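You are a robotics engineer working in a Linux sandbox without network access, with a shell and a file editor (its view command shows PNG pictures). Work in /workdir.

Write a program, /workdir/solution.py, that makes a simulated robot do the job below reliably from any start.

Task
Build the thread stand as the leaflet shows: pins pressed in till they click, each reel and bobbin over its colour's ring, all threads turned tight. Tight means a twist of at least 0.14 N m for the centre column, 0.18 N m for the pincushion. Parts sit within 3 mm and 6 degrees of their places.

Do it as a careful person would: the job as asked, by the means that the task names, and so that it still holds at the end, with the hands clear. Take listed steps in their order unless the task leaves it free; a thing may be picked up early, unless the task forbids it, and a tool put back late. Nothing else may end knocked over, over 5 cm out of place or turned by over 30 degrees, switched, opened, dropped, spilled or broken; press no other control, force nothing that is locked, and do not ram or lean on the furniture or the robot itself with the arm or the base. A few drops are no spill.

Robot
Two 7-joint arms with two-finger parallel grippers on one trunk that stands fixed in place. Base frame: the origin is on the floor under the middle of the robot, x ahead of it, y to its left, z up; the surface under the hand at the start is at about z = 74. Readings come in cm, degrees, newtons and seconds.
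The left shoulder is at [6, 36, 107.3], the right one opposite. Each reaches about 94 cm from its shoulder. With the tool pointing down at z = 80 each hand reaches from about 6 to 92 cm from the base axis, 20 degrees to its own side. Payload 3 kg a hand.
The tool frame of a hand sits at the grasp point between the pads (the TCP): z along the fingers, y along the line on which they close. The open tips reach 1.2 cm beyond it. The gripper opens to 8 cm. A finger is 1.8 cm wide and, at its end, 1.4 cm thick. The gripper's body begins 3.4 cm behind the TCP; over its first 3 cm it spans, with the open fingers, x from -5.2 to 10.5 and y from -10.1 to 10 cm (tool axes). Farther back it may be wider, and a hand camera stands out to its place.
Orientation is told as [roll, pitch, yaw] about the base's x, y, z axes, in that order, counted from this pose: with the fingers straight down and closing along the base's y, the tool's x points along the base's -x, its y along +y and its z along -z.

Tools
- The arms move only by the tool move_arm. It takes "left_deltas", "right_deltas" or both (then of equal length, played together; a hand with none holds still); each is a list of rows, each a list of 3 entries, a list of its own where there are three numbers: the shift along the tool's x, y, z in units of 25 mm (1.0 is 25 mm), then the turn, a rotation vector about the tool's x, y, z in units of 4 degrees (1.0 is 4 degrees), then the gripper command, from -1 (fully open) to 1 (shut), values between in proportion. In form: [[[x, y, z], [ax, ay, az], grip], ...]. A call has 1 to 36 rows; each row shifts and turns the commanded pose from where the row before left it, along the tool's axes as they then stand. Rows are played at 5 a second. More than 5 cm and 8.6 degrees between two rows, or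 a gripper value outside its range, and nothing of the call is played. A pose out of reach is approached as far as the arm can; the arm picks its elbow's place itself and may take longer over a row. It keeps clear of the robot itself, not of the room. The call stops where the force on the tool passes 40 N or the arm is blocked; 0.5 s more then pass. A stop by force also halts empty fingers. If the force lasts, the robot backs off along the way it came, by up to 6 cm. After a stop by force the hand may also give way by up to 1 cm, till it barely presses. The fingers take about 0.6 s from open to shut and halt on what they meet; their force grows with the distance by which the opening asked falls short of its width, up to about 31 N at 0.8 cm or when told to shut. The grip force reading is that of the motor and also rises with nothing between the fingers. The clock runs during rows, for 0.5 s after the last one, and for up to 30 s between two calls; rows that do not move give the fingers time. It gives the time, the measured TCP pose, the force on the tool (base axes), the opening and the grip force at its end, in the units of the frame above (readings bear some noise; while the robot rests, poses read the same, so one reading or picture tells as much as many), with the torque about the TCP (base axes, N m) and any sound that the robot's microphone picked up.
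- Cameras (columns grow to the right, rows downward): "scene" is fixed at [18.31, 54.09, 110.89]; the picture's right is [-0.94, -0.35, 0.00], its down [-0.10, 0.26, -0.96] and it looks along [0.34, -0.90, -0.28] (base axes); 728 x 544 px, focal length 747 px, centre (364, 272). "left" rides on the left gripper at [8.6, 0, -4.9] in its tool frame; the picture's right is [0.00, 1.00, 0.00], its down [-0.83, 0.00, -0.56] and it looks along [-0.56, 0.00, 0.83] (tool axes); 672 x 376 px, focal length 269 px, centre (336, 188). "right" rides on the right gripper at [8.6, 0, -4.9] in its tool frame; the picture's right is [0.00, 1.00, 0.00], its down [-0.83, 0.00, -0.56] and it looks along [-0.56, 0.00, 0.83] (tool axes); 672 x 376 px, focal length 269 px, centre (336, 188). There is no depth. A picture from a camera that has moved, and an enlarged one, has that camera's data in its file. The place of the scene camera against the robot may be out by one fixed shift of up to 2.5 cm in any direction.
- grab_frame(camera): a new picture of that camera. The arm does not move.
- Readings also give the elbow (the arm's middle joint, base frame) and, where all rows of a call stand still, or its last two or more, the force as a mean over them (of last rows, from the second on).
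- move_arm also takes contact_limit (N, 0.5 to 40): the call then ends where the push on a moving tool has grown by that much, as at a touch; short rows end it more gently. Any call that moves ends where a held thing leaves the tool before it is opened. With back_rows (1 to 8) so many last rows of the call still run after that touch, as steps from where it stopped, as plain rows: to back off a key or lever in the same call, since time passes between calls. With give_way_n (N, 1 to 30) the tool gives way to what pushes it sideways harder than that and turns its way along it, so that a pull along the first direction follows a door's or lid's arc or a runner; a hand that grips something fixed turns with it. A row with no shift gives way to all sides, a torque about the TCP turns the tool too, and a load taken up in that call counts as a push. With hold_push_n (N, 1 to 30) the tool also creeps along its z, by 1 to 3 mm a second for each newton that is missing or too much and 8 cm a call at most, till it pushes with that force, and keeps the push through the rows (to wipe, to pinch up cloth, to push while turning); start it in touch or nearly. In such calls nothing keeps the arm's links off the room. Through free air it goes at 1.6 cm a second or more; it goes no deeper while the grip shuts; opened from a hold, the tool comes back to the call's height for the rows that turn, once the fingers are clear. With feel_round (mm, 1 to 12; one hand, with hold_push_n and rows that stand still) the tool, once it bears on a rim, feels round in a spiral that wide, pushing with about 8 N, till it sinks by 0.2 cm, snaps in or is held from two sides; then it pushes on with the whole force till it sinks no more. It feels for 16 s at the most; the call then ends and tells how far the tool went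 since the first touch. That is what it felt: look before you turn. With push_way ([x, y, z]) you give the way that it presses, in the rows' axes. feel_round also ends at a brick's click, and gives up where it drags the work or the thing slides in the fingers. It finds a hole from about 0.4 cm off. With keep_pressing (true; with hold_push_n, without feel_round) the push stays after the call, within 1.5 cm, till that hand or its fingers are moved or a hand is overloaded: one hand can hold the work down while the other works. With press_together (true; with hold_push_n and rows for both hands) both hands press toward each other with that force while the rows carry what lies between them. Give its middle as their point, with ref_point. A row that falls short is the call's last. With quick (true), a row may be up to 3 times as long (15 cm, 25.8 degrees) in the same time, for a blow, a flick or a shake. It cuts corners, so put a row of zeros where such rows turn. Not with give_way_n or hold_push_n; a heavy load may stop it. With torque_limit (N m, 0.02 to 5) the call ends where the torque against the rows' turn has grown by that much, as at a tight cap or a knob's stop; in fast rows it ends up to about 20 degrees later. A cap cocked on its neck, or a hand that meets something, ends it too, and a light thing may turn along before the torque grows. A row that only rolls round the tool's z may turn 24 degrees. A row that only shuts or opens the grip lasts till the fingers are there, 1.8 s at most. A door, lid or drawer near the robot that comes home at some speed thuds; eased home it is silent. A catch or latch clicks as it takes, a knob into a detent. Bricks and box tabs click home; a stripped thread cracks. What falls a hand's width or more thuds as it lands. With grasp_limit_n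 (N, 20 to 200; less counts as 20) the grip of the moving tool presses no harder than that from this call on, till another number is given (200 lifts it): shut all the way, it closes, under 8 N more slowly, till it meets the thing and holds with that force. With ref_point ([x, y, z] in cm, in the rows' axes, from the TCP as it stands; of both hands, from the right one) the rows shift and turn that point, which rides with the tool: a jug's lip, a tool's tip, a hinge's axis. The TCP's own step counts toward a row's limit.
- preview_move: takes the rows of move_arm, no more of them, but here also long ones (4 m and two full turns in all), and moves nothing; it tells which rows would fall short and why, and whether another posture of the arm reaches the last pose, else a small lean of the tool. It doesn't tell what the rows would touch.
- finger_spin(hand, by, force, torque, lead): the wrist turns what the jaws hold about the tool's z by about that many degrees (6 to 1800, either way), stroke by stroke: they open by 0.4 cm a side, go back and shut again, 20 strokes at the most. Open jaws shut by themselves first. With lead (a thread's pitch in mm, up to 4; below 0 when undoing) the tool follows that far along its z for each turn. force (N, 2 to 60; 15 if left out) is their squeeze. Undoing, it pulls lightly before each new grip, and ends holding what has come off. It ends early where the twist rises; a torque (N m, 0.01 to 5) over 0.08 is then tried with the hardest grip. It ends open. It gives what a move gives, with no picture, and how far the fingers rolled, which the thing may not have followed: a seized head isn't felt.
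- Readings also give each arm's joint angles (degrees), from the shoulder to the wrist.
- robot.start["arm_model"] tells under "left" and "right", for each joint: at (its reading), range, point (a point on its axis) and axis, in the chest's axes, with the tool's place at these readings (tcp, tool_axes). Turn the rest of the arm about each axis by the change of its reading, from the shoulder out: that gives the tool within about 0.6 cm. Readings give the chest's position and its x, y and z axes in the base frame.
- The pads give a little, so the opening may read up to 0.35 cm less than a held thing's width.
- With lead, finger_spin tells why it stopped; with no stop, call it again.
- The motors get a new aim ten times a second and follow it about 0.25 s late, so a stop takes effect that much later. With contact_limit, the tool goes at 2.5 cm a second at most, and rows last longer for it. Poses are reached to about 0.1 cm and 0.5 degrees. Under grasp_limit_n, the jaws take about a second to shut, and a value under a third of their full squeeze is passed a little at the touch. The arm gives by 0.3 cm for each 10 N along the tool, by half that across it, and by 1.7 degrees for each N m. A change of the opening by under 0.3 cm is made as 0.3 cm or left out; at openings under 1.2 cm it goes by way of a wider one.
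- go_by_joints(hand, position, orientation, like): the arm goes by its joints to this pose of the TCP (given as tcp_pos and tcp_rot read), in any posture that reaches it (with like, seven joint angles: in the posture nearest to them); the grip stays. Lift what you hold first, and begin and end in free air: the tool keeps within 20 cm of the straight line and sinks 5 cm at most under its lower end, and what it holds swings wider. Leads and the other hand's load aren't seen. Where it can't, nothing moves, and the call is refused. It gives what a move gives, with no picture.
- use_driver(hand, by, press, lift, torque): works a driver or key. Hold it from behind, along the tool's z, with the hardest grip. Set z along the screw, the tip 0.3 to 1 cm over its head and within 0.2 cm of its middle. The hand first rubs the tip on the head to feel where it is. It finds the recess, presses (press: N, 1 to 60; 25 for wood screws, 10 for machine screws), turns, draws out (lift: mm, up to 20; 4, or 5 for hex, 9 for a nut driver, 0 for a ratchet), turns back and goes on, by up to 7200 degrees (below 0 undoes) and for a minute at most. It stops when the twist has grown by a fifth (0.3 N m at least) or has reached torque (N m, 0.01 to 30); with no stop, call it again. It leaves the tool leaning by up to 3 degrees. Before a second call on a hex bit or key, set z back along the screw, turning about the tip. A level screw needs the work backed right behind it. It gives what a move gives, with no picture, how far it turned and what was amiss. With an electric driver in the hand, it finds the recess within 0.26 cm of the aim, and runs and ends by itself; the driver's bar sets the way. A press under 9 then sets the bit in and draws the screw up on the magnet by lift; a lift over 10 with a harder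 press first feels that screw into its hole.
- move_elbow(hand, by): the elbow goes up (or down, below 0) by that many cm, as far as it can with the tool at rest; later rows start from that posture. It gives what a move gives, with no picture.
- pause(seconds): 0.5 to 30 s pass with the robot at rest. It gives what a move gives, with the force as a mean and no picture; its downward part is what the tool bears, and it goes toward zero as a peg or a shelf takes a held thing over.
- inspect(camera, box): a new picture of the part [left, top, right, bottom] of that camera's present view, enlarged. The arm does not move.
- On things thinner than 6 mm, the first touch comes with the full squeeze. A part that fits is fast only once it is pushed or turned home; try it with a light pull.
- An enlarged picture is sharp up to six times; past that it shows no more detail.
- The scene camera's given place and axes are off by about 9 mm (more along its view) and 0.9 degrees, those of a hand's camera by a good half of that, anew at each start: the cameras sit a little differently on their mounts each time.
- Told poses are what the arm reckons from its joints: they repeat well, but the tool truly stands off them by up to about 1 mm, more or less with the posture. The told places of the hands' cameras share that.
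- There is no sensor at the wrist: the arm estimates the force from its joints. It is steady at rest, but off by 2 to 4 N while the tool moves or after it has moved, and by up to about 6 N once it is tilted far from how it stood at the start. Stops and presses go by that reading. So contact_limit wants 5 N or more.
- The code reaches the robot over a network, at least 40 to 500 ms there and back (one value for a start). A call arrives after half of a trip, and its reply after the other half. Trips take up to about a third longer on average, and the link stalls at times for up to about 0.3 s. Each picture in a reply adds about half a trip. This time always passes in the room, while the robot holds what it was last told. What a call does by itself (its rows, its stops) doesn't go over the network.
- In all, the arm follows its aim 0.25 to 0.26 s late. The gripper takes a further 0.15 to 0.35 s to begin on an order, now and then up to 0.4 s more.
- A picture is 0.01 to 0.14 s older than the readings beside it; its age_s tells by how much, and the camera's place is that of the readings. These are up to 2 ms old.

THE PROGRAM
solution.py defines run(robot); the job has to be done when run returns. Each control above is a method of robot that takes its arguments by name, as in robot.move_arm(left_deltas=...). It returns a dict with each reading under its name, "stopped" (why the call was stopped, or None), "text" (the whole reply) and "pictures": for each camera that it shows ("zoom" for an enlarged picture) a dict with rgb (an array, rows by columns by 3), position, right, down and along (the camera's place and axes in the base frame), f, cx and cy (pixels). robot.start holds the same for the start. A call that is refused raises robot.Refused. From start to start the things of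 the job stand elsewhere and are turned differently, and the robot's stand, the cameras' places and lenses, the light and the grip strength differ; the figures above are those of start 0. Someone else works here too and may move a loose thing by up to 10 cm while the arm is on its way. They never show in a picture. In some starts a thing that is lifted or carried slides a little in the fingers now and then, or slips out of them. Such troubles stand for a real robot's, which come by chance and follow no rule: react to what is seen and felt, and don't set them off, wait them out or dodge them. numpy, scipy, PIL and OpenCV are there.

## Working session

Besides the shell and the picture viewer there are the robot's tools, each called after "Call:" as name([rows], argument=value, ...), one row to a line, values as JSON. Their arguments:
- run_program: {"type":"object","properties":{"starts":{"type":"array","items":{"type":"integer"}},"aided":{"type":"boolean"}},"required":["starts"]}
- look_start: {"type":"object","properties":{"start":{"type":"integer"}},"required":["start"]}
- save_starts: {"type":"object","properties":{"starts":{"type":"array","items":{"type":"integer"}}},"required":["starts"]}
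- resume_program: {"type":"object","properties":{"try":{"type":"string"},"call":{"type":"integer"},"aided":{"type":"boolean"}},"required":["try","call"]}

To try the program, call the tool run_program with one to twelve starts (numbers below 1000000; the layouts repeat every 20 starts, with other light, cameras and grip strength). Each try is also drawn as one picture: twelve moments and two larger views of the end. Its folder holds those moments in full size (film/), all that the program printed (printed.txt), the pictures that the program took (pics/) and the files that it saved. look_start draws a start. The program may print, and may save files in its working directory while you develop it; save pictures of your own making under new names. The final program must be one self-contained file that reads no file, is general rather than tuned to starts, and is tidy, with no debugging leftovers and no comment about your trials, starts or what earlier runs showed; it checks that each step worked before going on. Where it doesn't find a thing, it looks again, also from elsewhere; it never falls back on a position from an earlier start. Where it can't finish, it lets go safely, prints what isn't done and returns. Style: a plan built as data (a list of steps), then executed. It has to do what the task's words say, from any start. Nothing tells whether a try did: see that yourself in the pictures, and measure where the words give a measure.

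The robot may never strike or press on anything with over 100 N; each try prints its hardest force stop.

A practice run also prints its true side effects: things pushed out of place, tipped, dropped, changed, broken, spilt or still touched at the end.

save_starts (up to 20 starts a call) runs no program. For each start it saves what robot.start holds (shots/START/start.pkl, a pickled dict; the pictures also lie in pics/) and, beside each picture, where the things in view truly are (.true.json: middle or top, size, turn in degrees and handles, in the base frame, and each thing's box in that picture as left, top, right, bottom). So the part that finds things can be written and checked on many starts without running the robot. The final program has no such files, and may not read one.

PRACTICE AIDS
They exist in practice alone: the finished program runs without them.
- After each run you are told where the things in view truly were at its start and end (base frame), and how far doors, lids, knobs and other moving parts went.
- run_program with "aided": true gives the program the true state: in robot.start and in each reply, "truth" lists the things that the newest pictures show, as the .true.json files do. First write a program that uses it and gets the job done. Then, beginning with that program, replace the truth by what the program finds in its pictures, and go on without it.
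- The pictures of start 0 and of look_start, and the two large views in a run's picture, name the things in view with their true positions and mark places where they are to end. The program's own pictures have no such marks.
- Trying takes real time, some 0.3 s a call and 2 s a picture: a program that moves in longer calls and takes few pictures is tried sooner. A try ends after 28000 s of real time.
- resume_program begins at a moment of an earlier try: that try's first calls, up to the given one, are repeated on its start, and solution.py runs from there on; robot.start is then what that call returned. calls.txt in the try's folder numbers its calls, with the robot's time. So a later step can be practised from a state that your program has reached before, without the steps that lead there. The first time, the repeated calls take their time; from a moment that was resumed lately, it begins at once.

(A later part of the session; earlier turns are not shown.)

```bash
cd /workdir; wc -l src/*.py; cat src/60_job.py
```

```text
   366 src/10_shapes.py
   295 src/20_vision.py
   285 src/30_arm.py
   242 src/40_bench.py
   221 src/50_planner.py
   521 src/60_job.py
  1930 total
# ---------------------------------------------------------------- the job

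# A part, how it is gripped, its seat on the base (place and height), the height at which it meets
# its pin, stud or hole, how it is finished there, and for a thread the torque in N m.
Step = namedtuple("Step", "part shape grip place height entry finish torque", defaults=[None])

COLUMN_GRIP = Grip(8.0, (5.8, 4.3, 2.8), (0, 0.6), (0,), 4.4, (1.9, 3.5))
PIN_GRIP = Grip(6.6, (4.5, 3.0, 6.0, 6.9), (0, 0.6, 0.95), (0,), 1.8, (EMPTY, 0.8),
                Grip(None, (1.15,), (1.6,), (0, 0.5, -0.5), 1.3, (EMPTY, 0.5)))
REEL_GRIP = Grip(3.8, (3.2, 2.1), (0, 0.6), (0,), 4.4, (2.6, 3.5), Grip(None, (2.1,), (0.3, 1.3), (0,), 5.4, (3.7, 4.5)))
BOBBIN_GRIP = Grip(1.5, (1.2, 0.6), (0, 0.6), (0,), 3.3, (1.6, 2.4), Grip(None, (0.6,), (0.4, 1.1), (0,), 2.3, (0.7, 1.4)))
THIMBLE_GRIP = Grip(2.4, (1.9, 1.2), (0, 0.6), (0,), 2.9, (1.0, 2.0), Grip(None, (1.1,), (0.5,), (0,), 3.3, (1.7, 2.5)))
DISH_GRIP = Grip(2.05, (2.05,), (0, 0.6), (4.6, -4.6), 2.2, (EMPTY, 0.8))
CUSHION_GRIP = Grip(2.9, (2.9,), (0, 0.6, 1.1), (0,), 5.4, (2.4, 4.5))
PIN_TIP, COLUMN_TIP = DECK - PIN_FOOT + PIN.height, DECK + COLUMN.height

PLAN = [
    Step("centre column", COLUMN, COLUMN_GRIP, CENTRE, DECK, DECK + STUD.height, "screw", 0.25),
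    *[Step(f"pin for the {colour} ring", PIN, PIN_GRIP, place, DECK - PIN_FOOT, DECK, "click") for colour, place in RINGS.items()],
    *[Step(f"{colour} reel", reel_shape(colour), REEL_GRIP, place, 2.5, PIN_TIP, "rest") for colour, place in RINGS.items()],
    *[Step(f"{colour} bobbin", bobbin_shape(colour), BOBBIN_GRIP, place, 6.7, PIN_TIP, "rest") for colour, place in RINGS.items()],
    Step("thimble", THIMBLE, THIMBLE_GRIP, PEG_PLACE, DECK, DECK + PEG.height, "rest"),
    Step("button dish", DISH, DISH_GRIP, CENTRE, 10.7, COLUMN_TIP, "rest"),
    Step("pincushion", CUSHION, CUSHION_GRIP, CENTRE, 11.2, COLUMN_TIP, "screw", 0.3),
]

# The gaps, the steepest slant and the bite of the goal, for each way of finishing.
FINISHES = {"rest": ((0.1, 0.5, 0.9), 65, 0.8), "click": ((0,), 12, 0.35), "screw": ((0,), 0, 0.35)}
# Looks over the bench before anything is known, as TCP place, yaw and tilt.
FIRST_LOOKS = [((41, -36, 107), 0, 0), ((41, -4, 107), 0, 0), ((48, -22, 107), 0, 15), ((44, -48, 107), 25, -5),
               ((46, -12, 107), -30, 0), ((46, -30, 112), -15, 5)]
# Closer looks, as a place on the table seen from the rack, distance and tilt.
CLOSER_LOOKS = [((-11, y), 27, 30) for y in (5, -18, -41)] + [((7, y), 30, 15) for y in (-41, -18, 5)]
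# Looks for a thing that has left its place, as distance, yaw and tilt; each group adds to those before it.
SEARCH_LOOKS = [((22, -35, 20), (22, 35, 20), (22, 100, 10)), ((22, -100, 10),), ((28, 0, 5),)]
CHECK_LOOKS = ((14, 45, 20), (14, -45, 20))
# The stand is looked over after these steps: before the dish hides a part of it, and at the end.
REVIEW_AFTER, REVIEW_LOOKS = ("thimble", "pincushion"), ((26, -70, -10), (26, 0, -10), (26, 70, -10))
# Steps aside, along and across the hand, with which a part that stops at the mouth feels for its way in.
HOPS = np.array(sorted(lattice(spread(-0.8, 0.8, 0.05), spread(-0.5, 0.5, 0.05), [0]), key=lambda hop: length(hop * [0.65, 1, 0])))
ATTEMPTS = 16


class Job:
    """Carries out the steps, checking each one."""

    def __init__(self, robot):
        self.arms = [Arm(robot, "right"), Arm(robot, "left")]
        self.arm, self.grip, self.site = self.arms[0], None, None
        self.bench = Bench([Thing(step.part, step.shape) for step in PLAN])
        self.planner = Planner(self.bench, self.arms[:1], {step.part: step.grip for step in PLAN})

    def use(self, arm):
        """Makes this arm the working one, with the other out of its way."""
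        for other in self.arms:
            if other is not arm and apart(other.pose, other.home)[0] > 5:
                other.travel(other.home, self.bench.cloud())
        self.arm = arm

    # ------------------------------------------------------------ looking

    def look(self, points=None):
        picture = self.arm.picture(points)
        self.bench.cover([picture], *([self.arm.held()] if self.arm.load else []))
        return picture

    def look_at(self, target, distance, yaw, tilt, points=None):
        self.arm.travel(self.planner.viewpoint(self.arm, target, distance, yaw, tilt), self.bench.cloud())
        return self.look(points)

    def looks_round(self, target, views, points=None, back=0):
        """Pictures of the target from these distances, yaws and tilts; the yaw counts from the arm's own heading."""
        heading = bearing(target - self.arm.shoulder)
        return [self.look_at(target, distance + back, heading + yaw, tilt, points) for distance, yaw, tilt in views]

    def closer_looks(self, yaw=0):
        return [self.look_at(self.site.at((*place, 0)), distance, yaw, tilt) for place, distance, tilt in CLOSER_LOOKS]

    def balance_colours(self, pictures):
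        self.arm.balance = colour_balance(self.bench["base"], pictures)
        for picture in pictures:
            picture.rebalance(self.arm.balance)

    def calibrate_camera(self, earlier=()):
        """Finds the mount error and the colour cast of the working arm's camera."""
        base = self.bench["base"]
        pictures = [*earlier, *self.looks_round(base.centre, ((20, -75, -5), (27, 0, 15), (20, 75, -5)), base.skin)]
        self.bench.cover(pictures)
        showing = [picture for picture in pictures if picture.shows(base.skin, "base").mean() > 0.5]
        mount, base = calibrate(base, showing)
        if judge(base, showing).edges < 0.6:
            raise Trouble("the base's rings don't match from one picture to the next")
        self.arm.mount = mount
        self.bench.put(base)
        self.balance_colours(pictures)
        for picture in pictures:
            picture.remount(mount)
        return pictures

    def find_fittings(self):
        """Finds the base, the rack and the leaflet, from as many places as that takes; gives the pictures."""
        bench, pictures = self.bench, []
        for place, yaw, tilt in FIRST_LOOKS:
            self.arm.travel(Pose(place, hand_frame(yaw, tilt)), bench.cloud(), 0)
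            pictures.append(self.look())
            if len(pictures) > 1 and bench.seek("base", pictures, np.array([58, -22]), 36):
                self.balance_colours(pictures)
                if (bench.seek("rack", pictures, bench["base"].centre, 40)
                        and bench.seek("leaflet", pictures, bench["rack"].pose.at((25, -22, 0)), 22, LIKELY)):
                    return pictures
        raise Trouble("the base, the rack and the leaflet are not all in sight")

    def survey(self):
        """Finds everything on the bench with the right arm's camera, which it calibrates on the way."""
        bench = self.bench
        for arm in self.arms:
            arm.rise(106)
        for step in PLAN:
            bench.forget(step.part)
        self.use(self.arms[0])
        pictures = self.find_fittings()
        self.site = bench["rack"].pose
        bench.put(bench["next job"].posed(self.site))
        pictures = self.calibrate_camera(pictures + self.closer_looks())
        bench.refit("leaflet", pictures, 2)
        if not bench.refit("rack", pictures, 2):
            raise Trouble("the rack is not where it first seemed to be")
        for step, hole in zip((step for step in PLAN if step.shape is PIN), RACK_HOLES):
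            bench.mount(step.part, "rack", Pose((*hole, RACK_TOP - PIN_FOOT)))
        self.seek_everywhere(pictures)
        bench.mark_work_area()
        return True

    def enlist_left_arm(self):
        self.use(self.arms[1])
        self.calibrate_camera()
        self.planner.arms = self.arms
        return True

    def lost(self):
        return [name for name in self.bench.lost() if not self.arm.load or name != self.arm.load.name]

    def seek_everywhere(self, pictures):
        for name in sorted(self.lost(), key=lambda name: -self.bench[name].shape.size):
            self.bench.seek(name, pictures, self.site.at((0, -18, 0)), 44)

    def seek_near(self, name):
        """Looks for a thing round its last place, from more and more sides; each find is checked from close by."""
        arm, bench, pictures = self.arm, self.bench, []
        target, size = np.append(bench.last_seen[name][:2], TABLE), bench[name].shape.size
        arm.rise(TABLE + 18 + size)
        arm.grip(0)
        for views in SEARCH_LOOKS:
            pictures += self.looks_round(target, views, back=size)
            if bench.seek(name, pictures, target, 15, LIKELY):
                pictures += (close := self.looks_round(bench[name].centre, CHECK_LOOKS, bench[name].skin, size))
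                if not bench.refit(name, close):
                    bench.forget(name)
                elif merit(judge(bench[name], close)) > FOUND:
                    return
        if bench[name].pose is None:
            bench.last_seen[name] = target

    def find_lost(self, *needed):
        """Looks for all things whose places are not known; the needed ones and the base have to turn up."""
        bench = self.bench
        for name in self.lost():
            if name in bench.last_seen:
                self.seek_near(name)
        for yaw in (35, -35):
            if self.lost() and not self.arm.load:
                self.use(self.arms[0])
                self.seek_everywhere(self.closer_looks(yaw))
        for name in ("base", *needed):
            if bench[name].pose is None:
                raise Trouble(f"the {name} is nowhere in sight")

    def doubt(self, names, reason):
        """Forgets where these things are, so that they are looked for before the next try."""
        for name in names:
            self.bench.forget(name)
        return Trouble(reason)

    # ------------------------------------------------------------ handling

    def pick(self, transfer):
        self.use(transfer.arm)
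        arm, bench, name, tool = self.arm, self.bench, transfer.part.name, transfer.pick
        grip = self.grip = transfer.grip
        arm.travel(tool.raised(HOVER), bench.cloud(), grip.opening)
        picture = self.look()
        carrier = bench.riders.pop(name, [None])[0]
        bench.put(transfer.part)
        gone = bench.missing(picture) if bench.refit(name, [picture]) else [name]
        if name in gone and carrier == "rack" and not bench.refit("rack", [picture]):
            gone.append("rack")
        if gone:
            raise self.doubt(gone, f"not in the expected place: {', '.join(gone)}")
        part = bench[name]
        tool = part.pose @ transfer.part.pose.inverse() @ tool
        if apart(part.pose, transfer.part.pose)[1] > 12 or hand_room(tool[None], grip.opening, bench.cloud(name))[0] < 0.1:
            raise Trouble(f"the {name} lies otherwise than the grip was planned for")
        arm.glide(tool.raised(HOVER))
        arm.glide(tool.raised(0.12), contact_limit=10)
        if apart(arm.pose, tool)[0] > 0.45:
            arm.failures.append(tool)
            raise Trouble(f"the fingers don't get down to the {name}")
        arm.settle(tool, 0.09)
        arm.grip(0)
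        if not grip.widths[0] < arm.width < grip.widths[1]:
            arm.grip(grip.opening)
            arm.failures.append(tool)
            raise self.doubt([name], f"the fingers missed the {name}")
        held = arm.pose.inverse() @ part.pose
        arm.load = part.posed(held.shifted((0, (tool.inverse() @ part.pose).origin[1] - held.origin[1], 0)))
        bench.forget(name)

    def shove(self, move):
        """Pushes a part out of a tight place; it has to be looked for afterwards."""
        self.use(move.arm)
        arm, bench = self.arm, self.bench
        arm.travel(move.start.raised(HOVER), bench.cloud(), 0)
        arm.failures.append(move.start)
        if not arm.glide(move.start, contact_limit=10)["stopped"]:
            arm.glide(move.end, 0.3, contact_limit=10)
            bench.put(move.part)
        arm.glide(arm.aim.raised(HOVER))
        bench.forget(move.part.name)

    def tool_for(self, pose):
        """The tool pose, turned as little as can be, that brings the load's foot and axis to this pose."""
        held = self.arm.held().pose
        rotation = spin(unit(np.cross(held.axis, pose.axis)) * angle_between(held.axis, pose.axis))
        return self.arm.pose.turned(rotation, held.origin).shifted(pose.origin - held.origin)

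    def measure_load(self, picture):
        """Corrects the load's pose in the fingers; tells whether it has slid there."""
        held, freedom = self.arm.held(), ways((0.1, 0.1, 0))
        if judge(held, [picture]).shown < 0.5:
            return False
        near = Pose(np.insert(around(np.zeros(3), 0.2, 0.07), 2, 0, 1)) @ held.pose
        far = [Pose(np.insert(around(np.zeros(3), 0.45, 0.15), 2, drop, 1)) @ held.pose for drop in spread(-1.8, 0.9, 0.15)]
        steady, steady_score = search(held, [near], [picture], 0.12, freedom, 1)
        moved, moved_score = search(held, far, [picture], 0.2, freedom, 2)
        slid = moved_score > max(steady_score + 0.12, LIKELY)
        if slid or steady_score > GONE:
            self.arm.load = held.posed(self.arm.pose.inverse() @ (moved if slid else steady).pose)
        return slid

    def take_depth(self, goal):
        """The load touches down beside the goal's mouth: that tells its depth along the camera's line of sight."""
        arm = self.arm
        error, sight = self.above(goal) - goal.lead + 0.05, arm.load.centre - CAMERA.origin
        if 0.1 < abs(error) < 1.8:
            arm.load = arm.load.posed(arm.load.pose.shifted(-error * sight / (arm.pose.frame @ sight)[2]))
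        arm.glide(arm.aim.raised(1.2))

    def line_up(self, goal):
        """Brings the load over its goal, seeing both in one picture; gives the goal as it is seen now."""
        arm, bench = self.arm, self.bench
        on_base, mounted = bench["base"].pose.inverse() @ goal.pose, bench.over_deck(goal.pose.origin)
        for _ in range(4):
            picture = self.look(np.vstack([arm.held().skin, goal.pose.at(circle(3, goal.lead, 8))]))
            slid = self.measure_load(picture)
            if mounted:
                if not bench.track_stand(picture):
                    raise self.doubt(["base"], "the base is not where it was")
                goal = goal._replace(pose=bench["base"].pose @ on_base)
            tool = self.tool_for(goal.pose.raised(goal.lead + 1.2))
            if slid and goal.lead:
                arm.glide(tool.raised(1).shifted(0.75 * tool.frame[:, 1]))
                arm.glide(arm.aim.raised(-3.4), 0.2, contact_limit=7)
                self.take_depth(goal)
            elif length((tool.origin - arm.pose.origin) * LEVEL) < 0.35 and apart(tool, arm.pose)[1] < 3:
                break
            arm.glide(self.tool_for(goal.pose.raised(goal.lead + 1.2)))
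        return goal

    def above(self, goal):
        """How far the load's foot is above its goal."""
        return self.arm.held().pose.height - goal.pose.height

    def lower(self, goal, gap):
        """Lowers the load till it touches something or is that gap above its goal; tells whether it is past the mouth."""
        surely_in = max(goal.lead - goal.bite, gap + 0.25)
        for force in (7, 13):
            self.arm.glide(self.arm.aim.raised(gap - self.above(goal)), 0.2, contact_limit=force)
            if not surely_in <= self.above(goal) < goal.lead - 0.18:
                break
        return self.above(goal) < surely_in

    def aim_load(self, goal, misses):
        """Brings the load's foot just over the spot nearest to the goal's mouth that is not among the misses."""
        arm, foot = self.arm, self.arm.load.pose.origin
        hops = HOPS @ turn("z", yaw_of(arm.aim)).T
        for miss in misses:
            hops = hops[length((goal.pose.origin + hops - miss.at(foot)) * LEVEL) > 0.14]
        tool = self.tool_for(goal.pose.shifted(hops[0]).raised(goal.lead + 0.4))
        arm.dip(tool)
        arm.settle(tool, 0.05, foot)

    def engage(self, goal, gap):
        """Gets the load onto its pin or into its hole, by sight and then by feel; gives the goal as it was last seen."""
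        arm, misses = self.arm, []
        for touches in (1, 6, 8):
            goal = self.line_up(goal)
            for _ in range(touches):
                self.aim_load(goal, misses)
                if self.lower(goal, gap):
                    return goal
                misses.append(arm.pose)
            self.take_depth(goal)
        raise Trouble(f"the {arm.load.name} doesn't go in")

    def let_go(self, pose=None):
        """Opens the fingers; the load is then taken to be at this pose, or else where it was held."""
        part = self.arm.unload()
        self.bench.put(part if pose is None else part.posed(pose))
        self.arm.grip(self.grip.opening)

    def stand(self, goal):
        """Leaves the load standing at the goal, as far down as it went."""
        self.let_go(goal.pose.raised(self.above(goal) * self.bench.over_deck(goal.pose.origin)))

    def carry(self, goal, place, gap):
        """Takes the load to just over its goal."""
        self.arm.travel(place.raised(goal.lead + 1.2 - gap), self.bench.cloud())

    def set_down(self, *wished):
        """Puts the load down on the way, at the goal wished for or else wherever there is room."""
        arm = self.arm
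        name = arm.load.name
        for goal in chain(wished, *self.planner.stops(arm.held())):
            if placing := self.planner.placing(arm, goal, self.grip):
                break
        else:
            raise Trouble(f"there is no place to put the {name} down")
        place, gap = placing
        self.carry(goal, place, gap)
        if standing(goal.pose):
            self.stand(self.engage(goal, gap - 0.1))
        else:
            arm.glide(place, 0.2, contact_limit=7)
            self.let_go(goal.pose)

    # ------------------------------------------------------------ finishing

    def seat(self, step):
        return Goal(self.bench["base"].pose @ Pose((*step.place, step.height)), step.entry - step.height, *FINISHES[step.finish])

    def looks_seated(self, step, pictures):
        """Whether the pictures show the step's part on its seat."""
        part = self.bench[step.part].posed(self.seat(step).pose)
        seen = fit(part, pictures, ways((0.05, 0.05, 0.3)), (0.3, 0.15, 0.06))
        return merit(judge(seen, pictures)) > (LIKELY if step.shape is PIN else SURE) and length(seen.centre - part.centre) < 0.3

    def leave(self, step, goal):
        """Lets go of the part, and looks whether it stays on its seat."""
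        arm, bench = self.arm, self.bench
        self.let_go(goal.pose)
        arm.glide(arm.aim.raised(3.5), 1)
        picture = self.look(np.vstack([bench[step.part].skin, goal.pose.at(circle(3, 0, 8))]))
        bench.track_stand(picture)
        if not self.looks_seated(step, [picture]):
            raise self.doubt([step.part], f"the {step.part} is not seen on its seat")

    def rest(self, step, goal, gap):
        for _ in range(2):
            if self.above(goal) > gap + 0.25:
                self.lower(goal, gap)
        self.leave(step, goal)

    def click(self, step, goal, gap):
        """Presses the pin in till it is heard to click, or else is both felt and seen to be home."""
        if any("snap" in self.arm.rest(8, hold_push_n=force)["text"] for force in (20, 25, 30)):
            self.let_go()
        elif self.above(goal) < 0.2:
            self.leave(step, goal)
        else:
            raise Trouble(f"the {step.part} doesn't click")

    def screw(self, step, goal, gap):
        """Turns the part till it is tight; a thread that binds before the part can be down is undone again."""
        arm, due = self.arm, 3600 * self.above(goal) / THREAD_PITCH
        self.bench.put(arm.unload())
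        rolled, tight = arm.screw(max(due, 0) + 1000, step.torque)
        early = tight and rolled < due - 700
        if early:
            arm.screw(-rolled - 180, 1.5 * step.torque)
        arm.grip(step.grip.opening)
        if early or not tight:
            raise self.doubt([step.part], f"the {step.part} doesn't run home on its thread")

    # ------------------------------------------------------------ the steps

    def bring_out(self, step):
        """Moves the step's part, if need be, out of a place where the growing stand would wall it in."""
        if self.arm.load:
            self.set_down()
        self.find_lost()
        part, later = self.bench[step.part], Planner(self.bench.copy(), self.planner.arms, self.planner.grips)
        if part not in self.bench.loose():
            return True
        for earlier in PLAN[:PLAN.index(step)]:
            later.bench.mount(earlier.part, "base", Pose((*earlier.place, earlier.height)))
        cost_now, cost_later = (least_cost(planner.picks(part, step.grip)) for planner in (self.planner, later))
        if cost_later > max(cost_now + 1, 3):
            if transfer := self.planner.relay(part, step.grip, later.onward(step.grip, self.seat(step))):
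                self.pick(transfer)
                self.set_down(transfer.goal)
        return True

    def fetch(self, step):
        """Picks the step's part up; tells whether that grip takes it to its seat, or else puts it down on the way."""
        goal = self.seat(step)
        move = self.planner.next_move(self.bench[step.part], goal)
        if not move:
            raise self.doubt([step.part], f"no grip on the {step.part} leads to its place")
        if isinstance(move, Shove):
            self.shove(move)
            return False
        self.pick(move)
        if move.goal is not goal:
            self.set_down(move.goal)
        return move.goal is goal

    def deliver(self, step):
        """Fits the load to the step's seat; tells whether it could, or else puts it down to grip it anew."""
        arm, goal = self.arm, self.seat(step)
        placing = arm.load.name == step.part and self.planner.placing(arm, goal, self.grip)
        if not placing:
            self.set_down()
            return False
        place, gap = placing
        self.carry(goal, place, gap)
        goal = self.engage(goal, gap)
        if step.finish != "rest" and length(arm.load.pose.origin * LEVEL) > 0.3:
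            self.stand(goal)
            return False
        getattr(self, step.finish)(step, goal, gap)
        return True

    def finish_in_place(self, step):
        """Finishes a part that is found on its seat's pin or stud, or in its hole; tells whether it is such a one."""
        part, goal = self.bench[step.part], self.seat(step)
        offset = part.pose.origin - goal.pose.origin
        if not standing(part.pose) or length(offset * LEVEL) > 0.4 or offset[2] > (0.3 if step.finish == "rest" else goal.lead):
            return False
        if step.finish != "rest":
            if not (transfer := self.planner.transfer(part, step.grip, goal._replace(steepest=0))):
                raise self.doubt([step.part], f"there is no room to grip the {step.part}")
            self.pick(transfer)
            getattr(self, step.finish)(step, goal, 0)
        return True

    def fit_part(self, step):
        """Moves the step's part to its seat, or one stop nearer to it; tells whether it is seated."""
        if self.arm.load:
            self.find_lost()
            seated = self.deliver(step)
        else:
            self.find_lost(step.part)
            seated = self.finish_in_place(step) or self.fetch(step) and self.deliver(step)
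        if seated:
            self.bench.mount(step.part, "base", Pose((*step.place, step.height)))
            if step.finish != "rest" or step.shape is DISH:
                self.bench.fixed.add(step.part)
        return seated

    def review(self, to_do):
        """Looks round the stand; the steps whose parts no longer rest on their seats are to be done again."""
        bench, done = self.bench, [step for step in PLAN if step not in to_do]
        pictures = self.looks_round(bench["base"].centre + 5 * UP, REVIEW_LOOKS, np.vstack([bench[step.part].skin for step in done]))
        for step in reversed(done):
            showing = [picture for picture in pictures if judge(bench[step.part], [picture]).shown > 0.5]
            if step.part not in bench.fixed and showing and not self.looks_seated(step, showing):
                print(self.doubt([step.part], f"the {step.part} is no longer on its seat"))
                to_do.insert(0, step)
        return True

    def withdraw(self):
        """Puts down whatever is still held, and takes the hands clear."""
        if self.arm.load and not self.persist(lambda: self.set_down() or True, attempts=3) and self.arm.load:
            self.arm.glide(self.arm.aim.raised(TABLE - self.arm.held().skin[:, 2].min()), 0.3, contact_limit=7)
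            self.let_go()
        self.arm.rise(TABLE + 30)
        self.arm.travel(self.arm.home, self.bench.cloud())
        return True

    def persist(self, action, *arguments, attempts=ATTEMPTS):
        """Repeats the action till it tells that it has worked; tells whether it ever did."""
        for _ in range(attempts):
            try:
                if action(*arguments):
                    return True
            except Slipped as slip:
                print(slip)
                self.bench.last_seen[slip.part.name] = slip.part.centre
                self.arm.grip(self.arm.width + 1)
            except (Trouble, ValueError) as trouble:
                print(trouble)
        return False

    def work_off(self, to_do):
        """Does the steps in their order, up to the first that can't be done."""
        reviews = set(REVIEW_AFTER)
        while to_do and self.persist(self.fit_part, to_do[0]):
            if (done := to_do.pop(0).part) in reviews:
                reviews.remove(done)
                self.persist(self.review, to_do, attempts=2)


def run(robot):
    job, to_do = Job(robot), list(PLAN)
    if job.persist(job.survey, attempts=4):
        job.persist(job.enlist_left_arm, attempts=2)
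        for step in PLAN:
            job.persist(job.bring_out, step, attempts=4)
        job.work_off(to_do)
    job.persist(job.withdraw, attempts=2)
    print("Not done: " + ", ".join(step.part for step in to_do) if to_do else "The thread stand is built.")
```

```bash
cd /workdir; cat src/30_arm.py
```

```text
# ---------------------------------------------------------------- the arms

DOWN = turn("y", 180)
CAMERA = Pose((8.6, 0, -4.93), turn("y", -34.2) @ turn("z", 90))
UPPER_ARM, FOREARM, ELBOW_OFFSET, WRIST_OFFSET, HAND_LENGTH = 31.6, 38.4, 8.25, 8.8, 20.7

# The hand in the tool's axes, as ranges of x, |y| and z. A finger's y counts from its pad.
FINGER = [((-0.9, 0.9), (0, 1.6), (0.4, 1.2)), ((-0.9, 0.9), (0, 1.9), (-0.7, 0.4)), ((-1, 1), (0.2, 2.3), (-2, -0.7)),
          ((-1, 1), (0.5, 2.7), (-3.4, -2))]
BODY = [((-2.2, 2.2), (-10.3, 10.3), (-5, -3.3)), ((-2.8, 2.8), (-10.4, 10.4), (-10, -5)),
        ((-5.6, 0), (-1.8, 1.8), (-8.4, -4.2)), ((7.1, 11.4), (-1.6, 1.6), (-8.1, -4.4)), ((0, 9), (-1.2, 1.2), (-13, -6)),
        ((-6, 6), (-9.8, 9.8), (-17, -9.8)), ((-7, 7), (-7, 7), (-28, -17))]
PLENTY, FOREARM_ROOM = 2.5, 8.5
EMPTY = 0.06
THREAD_PITCH = 1.25  # mm


def finger_boxes(opening):
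    return [(x, np.add(y, opening / 2), z) for x, y, z in FINGER]


def fingers_at(tool, opening):
    skin = np.vstack([lattice(*(spread(low + 0.15, high - 0.15, 0.4) for low, high in box)) for box in finger_boxes(opening)])
    return Thing("fingers", Solid(np.vstack([skin, skin * [1, -1, 1]]), 0.45), tool)


def hand_frame(yaw, tilt):
    """Fingers down, turned by yaw; a tilt above zero swings the camera up over the fingers."""
    return turn("z", yaw) @ DOWN @ turn("y", tilt)


def upright(tools):
    return tools.axis[..., 2] < -0.9995


def yaw_of(tool):
    return bearing(tool.frame[..., 1]) - 90


def lowest(tools, boxes):
    corners = np.array([corner for box in boxes for corner in product(*box)])
    return tools.height + (tools.frame[..., 2, :] @ np.vstack([corners, corners * [1, -1, 1]]).T).min(-1)


def hand_room(tools, opening, cloud, load=None):
    """How far the hand and its load stay from the table and from the cloud's points, at each tool pose."""
    room = np.minimum(lowest(tools, BODY) - TABLE, PLENTY)
    room[lowest(tools, finger_boxes(opening)) < TABLE + 0.1] = 0
    boxes = np.float32(finger_boxes(opening) + BODY)
    for index in np.flatnonzero(room > 0):
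        local = np.float32((cloud - tools.origin[index]) @ tools.frame[index])
        near = local[(np.abs(local - np.float32([2.5, 0, -10])) < np.float32([13, 13.5, 22])).all(1)]
        x, y, z = near[:, 0], np.abs(near[:, 1]), near[:, 2]
        for (x0, x1), (y0, y1), (z0, z1) in boxes:
            gaps = np.maximum(np.maximum(np.maximum(x0 - x, x - x1), np.maximum(y0 - y, y - y1)), np.maximum(z0 - z, z - z1))
            room[index] = gaps.min(initial=room[index])
        if load:
            inside = (local - load.pose.origin) @ load.pose.frame - load.shape.middle
            gaps = np.maximum(length(inside[:, :2]) - load.shape.radius, np.abs(inside[:, 2]) - load.shape.height / 2)
            room[index] = min(gaps.min(initial=room[index]), tools[index].at(load.skin)[:, 2].min() - TABLE)
    return room


def way(start, end, stride, swing=0):
    """Poses from start to end, a stride apart at most; the tool swings about the vertical on the way."""
    swing = wrapped(yaw_of(end) - yaw_of(start), swing)
    shift, rest = end.origin - start.origin, spin_of(start.frame.T @ turn("z", -swing) @ end.frame)
    count = int(max(length(shift), (abs(swing) + length(rest)) / 2.6) / stride) + 1
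    shares = np.arange(1, count + 1)[:, None] / count
    return Pose(start.origin + shares * shift, turn("z", shares[:, 0] * swing) @ start.frame @ spin(shares * rest))


def apart(first, second):
    """The distance and the angle between two poses."""
    return length(first.origin - second.origin), length(spin_of(first.frame.swapaxes(-1, -2) @ second.frame))


class Arm:
    """One arm with its gripper and camera. Its aim is the pose that was last commanded."""

    def __init__(self, robot, side):
        self.robot, self.side = robot, side
        model = robot.start["arm_model"][side]
        self.shoulder = np.add(robot.start["chest position"], model["point"][0])
        self.limits = np.array([(-150, 150), (-90, 90), (-90, 90), (37, 167), (-125, 125), (14, 165),
                                np.add(model["range"][6], (12, -12))])
        self.home, self.failures = Pose((44, 1.65 * self.shoulder[1], 120), DOWN), []
        lens = robot.start["pictures"][side]
        self.focal, self.view = lens["f"], 2 * np.array([lens["cx"], lens["cy"]])
        self.mount, self.balance = np.zeros(6), np.ones(3)
        self.opening, self.load = 8.0, None
        self.read(robot.start)
        self.aim, self.lens = self.pose, self.pose.inverse().at(lens["position"])

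    def read(self, reply):
        frame = Rotation.from_euler("xyz", reply[f"{self.side}_tcp_rot"], degrees=True).as_matrix() @ DOWN
        self.pose, self.width = Pose(reply[f"{self.side}_tcp_pos"], frame), reply[f"{self.side}_grip_width"]
        self.elbow_swing = abs(reply[f"{self.side}_joint angles"][2])

    def call(self, control, **arguments):
        try:
            reply = getattr(self.robot, control)(**arguments)
        except self.robot.Refused as refusal:
            self.aim = self.pose
            raise Trouble(f"the {self.side} arm refuses: {refusal}") from refusal
        self.read(reply)
        distance, angle = apart(self.pose, self.aim)
        if reply["stopped"] or control not in ("move_arm", "pause") or "hold_push_n" in arguments or distance > 0.25 or angle > 1.2:
            self.aim = self.pose
        if self.load and (self.width < EMPTY or "left the tool" in (reply["stopped"] or "")):
            raise Slipped(self.unload())
        return reply

    def posture(self, tools):
        """The joint angles that reach each pose with the elbow up, and points along the forearm."""
        flange, approach = tools.at((0, 0, -HAND_LENGTH)) - self.shoulder, tools.axis
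        upper, lower = np.hypot(UPPER_ARM, ELBOW_OFFSET), np.hypot(FOREARM, ELBOW_OFFSET)
        upper_skew, lower_skew = np.arctan2(ELBOW_OFFSET, UPPER_ARM), np.arctan2(ELBOW_OFFSET, FOREARM)
        forearm = outward = unit(flange * LEVEL)
        for _ in range(10):
            guide = np.where(upright(tools)[..., None], outward, forearm)
            sideways = unit(guide - dot(guide, approach)[..., None] * approach)
            wrist = flange - WRIST_OFFSET * sideways
            bend = np.arccos(np.clip((dot(wrist, wrist) - upper ** 2 - lower ** 2) / (2 * upper * lower), -1, 1))
            lean = (np.radians(angle_between(wrist, UP)) - upper_skew
                    - np.arctan2(lower * np.sin(bend), upper + lower * np.cos(bend)))
            elbow = bend + upper_skew + lower_skew
            forearm = unit(wrist * LEVEL) * np.sin(lean + elbow)[..., None] + UP * np.cos(lean + elbow)[..., None]
        hinge = np.cross(sideways, approach)
        joints = [bearing(wrist), np.degrees(lean), 0 * lean, np.degrees(elbow),
                  angle_about(forearm, np.cross(UP, unit(wrist * LEVEL)), hinge), angle_about(hinge, forearm, approach),
                  wrapped(angle_about(approach, hinge, tools.frame[..., 1]), self.limits[6].mean())]
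        return np.stack(joints, -1), np.stack([self.shoulder + wrist - back * forearm for back in (0, 8, 16)], -2)

    def ease(self, tools, cloud):
        """By how many degrees the joints keep inside their limits; below zero if the forearm meets something."""
        joints, forearm = self.posture(tools)
        joints[..., 5] += 30 * upright(tools)  # An upright hand passes the straight wrist without a flip.
        margin = np.minimum(joints - self.limits[:, 0], self.limits[:, 1] - joints).min(-1)
        tall = cKDTree(cloud[cloud[:, 2] > forearm[..., 2].min(initial=np.inf) - FOREARM_ROOM], balanced_tree=False)
        gaps = np.minimum(tall.query(forearm, distance_upper_bound=10)[0], forearm[..., 2] - TABLE)
        return np.where(gaps.min(-1) > FOREARM_ROOM, margin, -90)

    def reluctance(self, tools):
        """Grows with each failure of this arm at about the same place, and faster if the hand was also turned alike."""
        total = np.zeros(len(tools))
        for failure in self.failures:
            total += (length((tools.origin - failure.origin) * LEVEL) < 2) * (1 + 2 * (apart(tools, failure)[1] < 25))
        return total

    def play(self, poses, openings=None, **options):
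        """Commands the poses, a row each; gives the last reply."""
        grips = 1 - np.broadcast_to(self.opening if openings is None else openings, len(poses)) / 4
        for first in range(0, len(poses), 36):
            rows = []
            for index in range(first, min(first + 36, len(poses))):
                step, self.aim = self.aim.inverse() @ poses[index], poses[index]
                rows.append([(step.origin / 2.5).tolist(), (spin_of(step.frame) / 4).tolist(), float(grips[index])])
            self.opening = 4 * (1 - rows[-1][2])
            reply = self.call("move_arm", **{f"{self.side}_deltas": rows}, **options)
            if reply["stopped"] or apart(self.pose, poses[index])[0] > 1.5:
                break
        return reply

    def held(self):
        """The load at its pose in the room."""
        return self.load.posed(self.pose @ self.load.pose)

    def unload(self):
        part, self.load = self.held(), None
        return part

    def rest(self, rows, **options):
        return self.play(joined([self.aim] * rows), **options)

    def grip(self, opening):
        self.opening = opening
        self.rest(3)

    def glide(self, goal, stride=0.6, **options):
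        """A short straight move that ends at rest."""
        return self.play(joined([way(self.aim, goal, stride), goal, goal]), **options)

    def rise(self, height):
        if self.aim.height < height:
            self.glide(self.aim.raised(height - self.aim.height), 2)

    def dip(self, goal):
        """Comes to the goal from a little above and beside it, so that the joints' friction always acts alike."""
        above = goal.shifted(0.5 * UP + 0.15 * unit(np.cross(UP, goal.origin - self.shoulder)))
        self.play(joined([way(self.aim, above, 0.6), above, goal, goal, goal]))

    def settle(self, goal, tolerance, point=(0, 0, 0)):
        """Takes out the miss between a point of the tool and its place at the goal."""
        for _ in range(3):
            miss = goal.at(point) - self.pose.at(point)
            if length(miss * [1, 1, 0.4]) < tolerance:
                break
            self.dip(self.aim.shifted(0.75 * miss))

    def sweep(self, start, end, stride):
        """A way on which the wrist goes round the shoulder, so that the joints stay between their values at its ends."""
        ends = joined([start, end])
        joints, wrists = self.posture(ends)[0], ends.at((0, 0, -HAND_LENGTH)) - self.shoulder
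        poses = joined([start, way(start, end, stride / 8, np.diff(joints[:, 0] - joints[:, 6])[0])])
        radii, bearings = (np.linspace(*values, len(poses)) for values in (length(wrists * LEVEL), bearing(wrists)))
        wrists = self.shoulder + radii[:, None] * turn("z", bearings)[..., 0]
        poses = poses.shifted((wrists - poses.at((0, 0, -HAND_LENGTH))) * LEVEL)
        distances, angles = apart(poses[:-1], poses[1:])
        progress = np.cumsum(np.maximum(distances, angles / 2.6))
        marks = spread(0, progress[-1], stride)[1:-1]
        return joined([poses[1 + np.searchsorted(progress, marks)], end])

    def crossings(self, start, end, stride):
        """A sweep from start to end, and then one for which the hand is first set upright."""
        yield self.sweep(start, end, stride)
        first, second = (Pose(pose.origin - HAND_LENGTH * pose.axis * LEVEL, hand_frame(yaw_of(pose), 0)) for pose in (start, end))
        yield joined(self.sweep(*leg, stride) for leg in ((start, first), (first, second), (second, end)))

    def route(self, goal, cloud, opening):
        """The lowest clear way up, across and down to the goal, as these three legs."""
        slack = min(0, self.ease(self.aim, cloud)) - 6
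        for height in min(self.aim.height, goal.height) + np.arange(0, 32, 1.2):
            start, end = (pose.raised(max(0, height - pose.height)) for pose in (self.aim, goal))
            up, down = way(self.aim, start, 1.2), way(end, goal, 1.2)
            for across in self.crossings(start, end, 1.5):
                level, poses = joined([start, across]), joined([up, across, down])
                if (self.ease(poses, cloud).min() > slack and np.abs(np.diff(self.posture(poses)[0], axis=0)).max() < 40
                        and all(hand_room(level, width, cloud, self.load).min() > 0.9 for width in {opening, self.opening})):
                    return up, across[(len(across) - 1) % 2::2], down
        raise Trouble(f"the {self.side} arm finds no clear way")

    def travel(self, goal, cloud, opening=None):
        """Goes to the goal; the fingers change to the new opening once they are clear."""
        opening = self.opening if opening is None else opening
        self.failures.append(goal)
        for _ in range(2):
            up, across, down = self.route(goal, cloud, opening)
            poses = joined([up, up[-1], across, across[-1], down, goal, goal, goal])
            reply = self.play(poses, np.where(np.arange(len(poses)) <= len(up), self.opening, opening))
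            if reply["stopped"]:
                self.glide(self.aim.raised(2))
                raise Trouble(f"the {self.side} arm was stopped: {reply['stopped']}")
            if self.elbow_swing > 40:
                self.call("move_elbow", hand=self.side, by=30)
            distance, angle = apart(self.pose, goal)
            if distance < 0.5 and angle < 2.5 and self.elbow_swing < 75:
                self.failures.pop()
                return
            self.untangle()
        raise Trouble(f"the {self.side} arm falls short of its goal")

    def untangle(self):
        """Brings the joints back into the posture that the plans count on, high over the bench."""
        self.rise(100)
        outward = unit((self.aim.origin - self.shoulder) * LEVEL)
        goal = Pose(self.shoulder + 48 * outward, hand_frame(bearing(outward), 0))
        self.call("go_by_joints", hand=self.side, position=goal.origin.tolist(),
                  orientation=[0, 0, float(bearing(outward))], like=self.posture(goal)[0].tolist())

    def screw(self, degrees, torque):
        """Turns what is between the fingers, following the thread; gives how far, and whether it met that torque."""
        rolled = 0
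        for _ in range(int(np.ceil(abs(degrees) / 720))):
            reply = self.call("finger_spin", hand=self.side, by=float(np.copysign(720, degrees)), force=20, torque=torque,
                              lead=float(np.copysign(THREAD_PITCH, degrees)))
            rolled, self.opening = rolled + abs(reply["fingers rolled"]), self.width
            if reply["stopped"]:
                return rolled, "torque" in reply["stopped"]
        return rolled, False

    def picture(self, points=None):
        """A picture of the whole view, or enlarged round these points."""
        if points is None:
            shot = self.robot.grab_frame(camera=self.side)["pictures"][self.side]
        else:
            local = (self.pose @ CAMERA).inverse().at(points)
            pixels = self.view / 2 + self.focal * local[:, :2] / np.maximum(local[:, 2:], 2)
            size = self.view * np.clip(((np.ptp(pixels, axis=0) + 40) / self.view).max(), 0.25, 1)
            corner = np.clip((pixels.min(0) + pixels.max(0) - size) / 2, 0, self.view - size)
            box = [int(value) for value in (*corner, *(corner + size))]
            shot = self.robot.inspect(camera=self.side, box=box)["pictures"]["zoom"]
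        return Picture(dict(shot, position=self.pose.at(self.lens)), self.mount, self.balance, fingers_at(self.pose, self.width))
```

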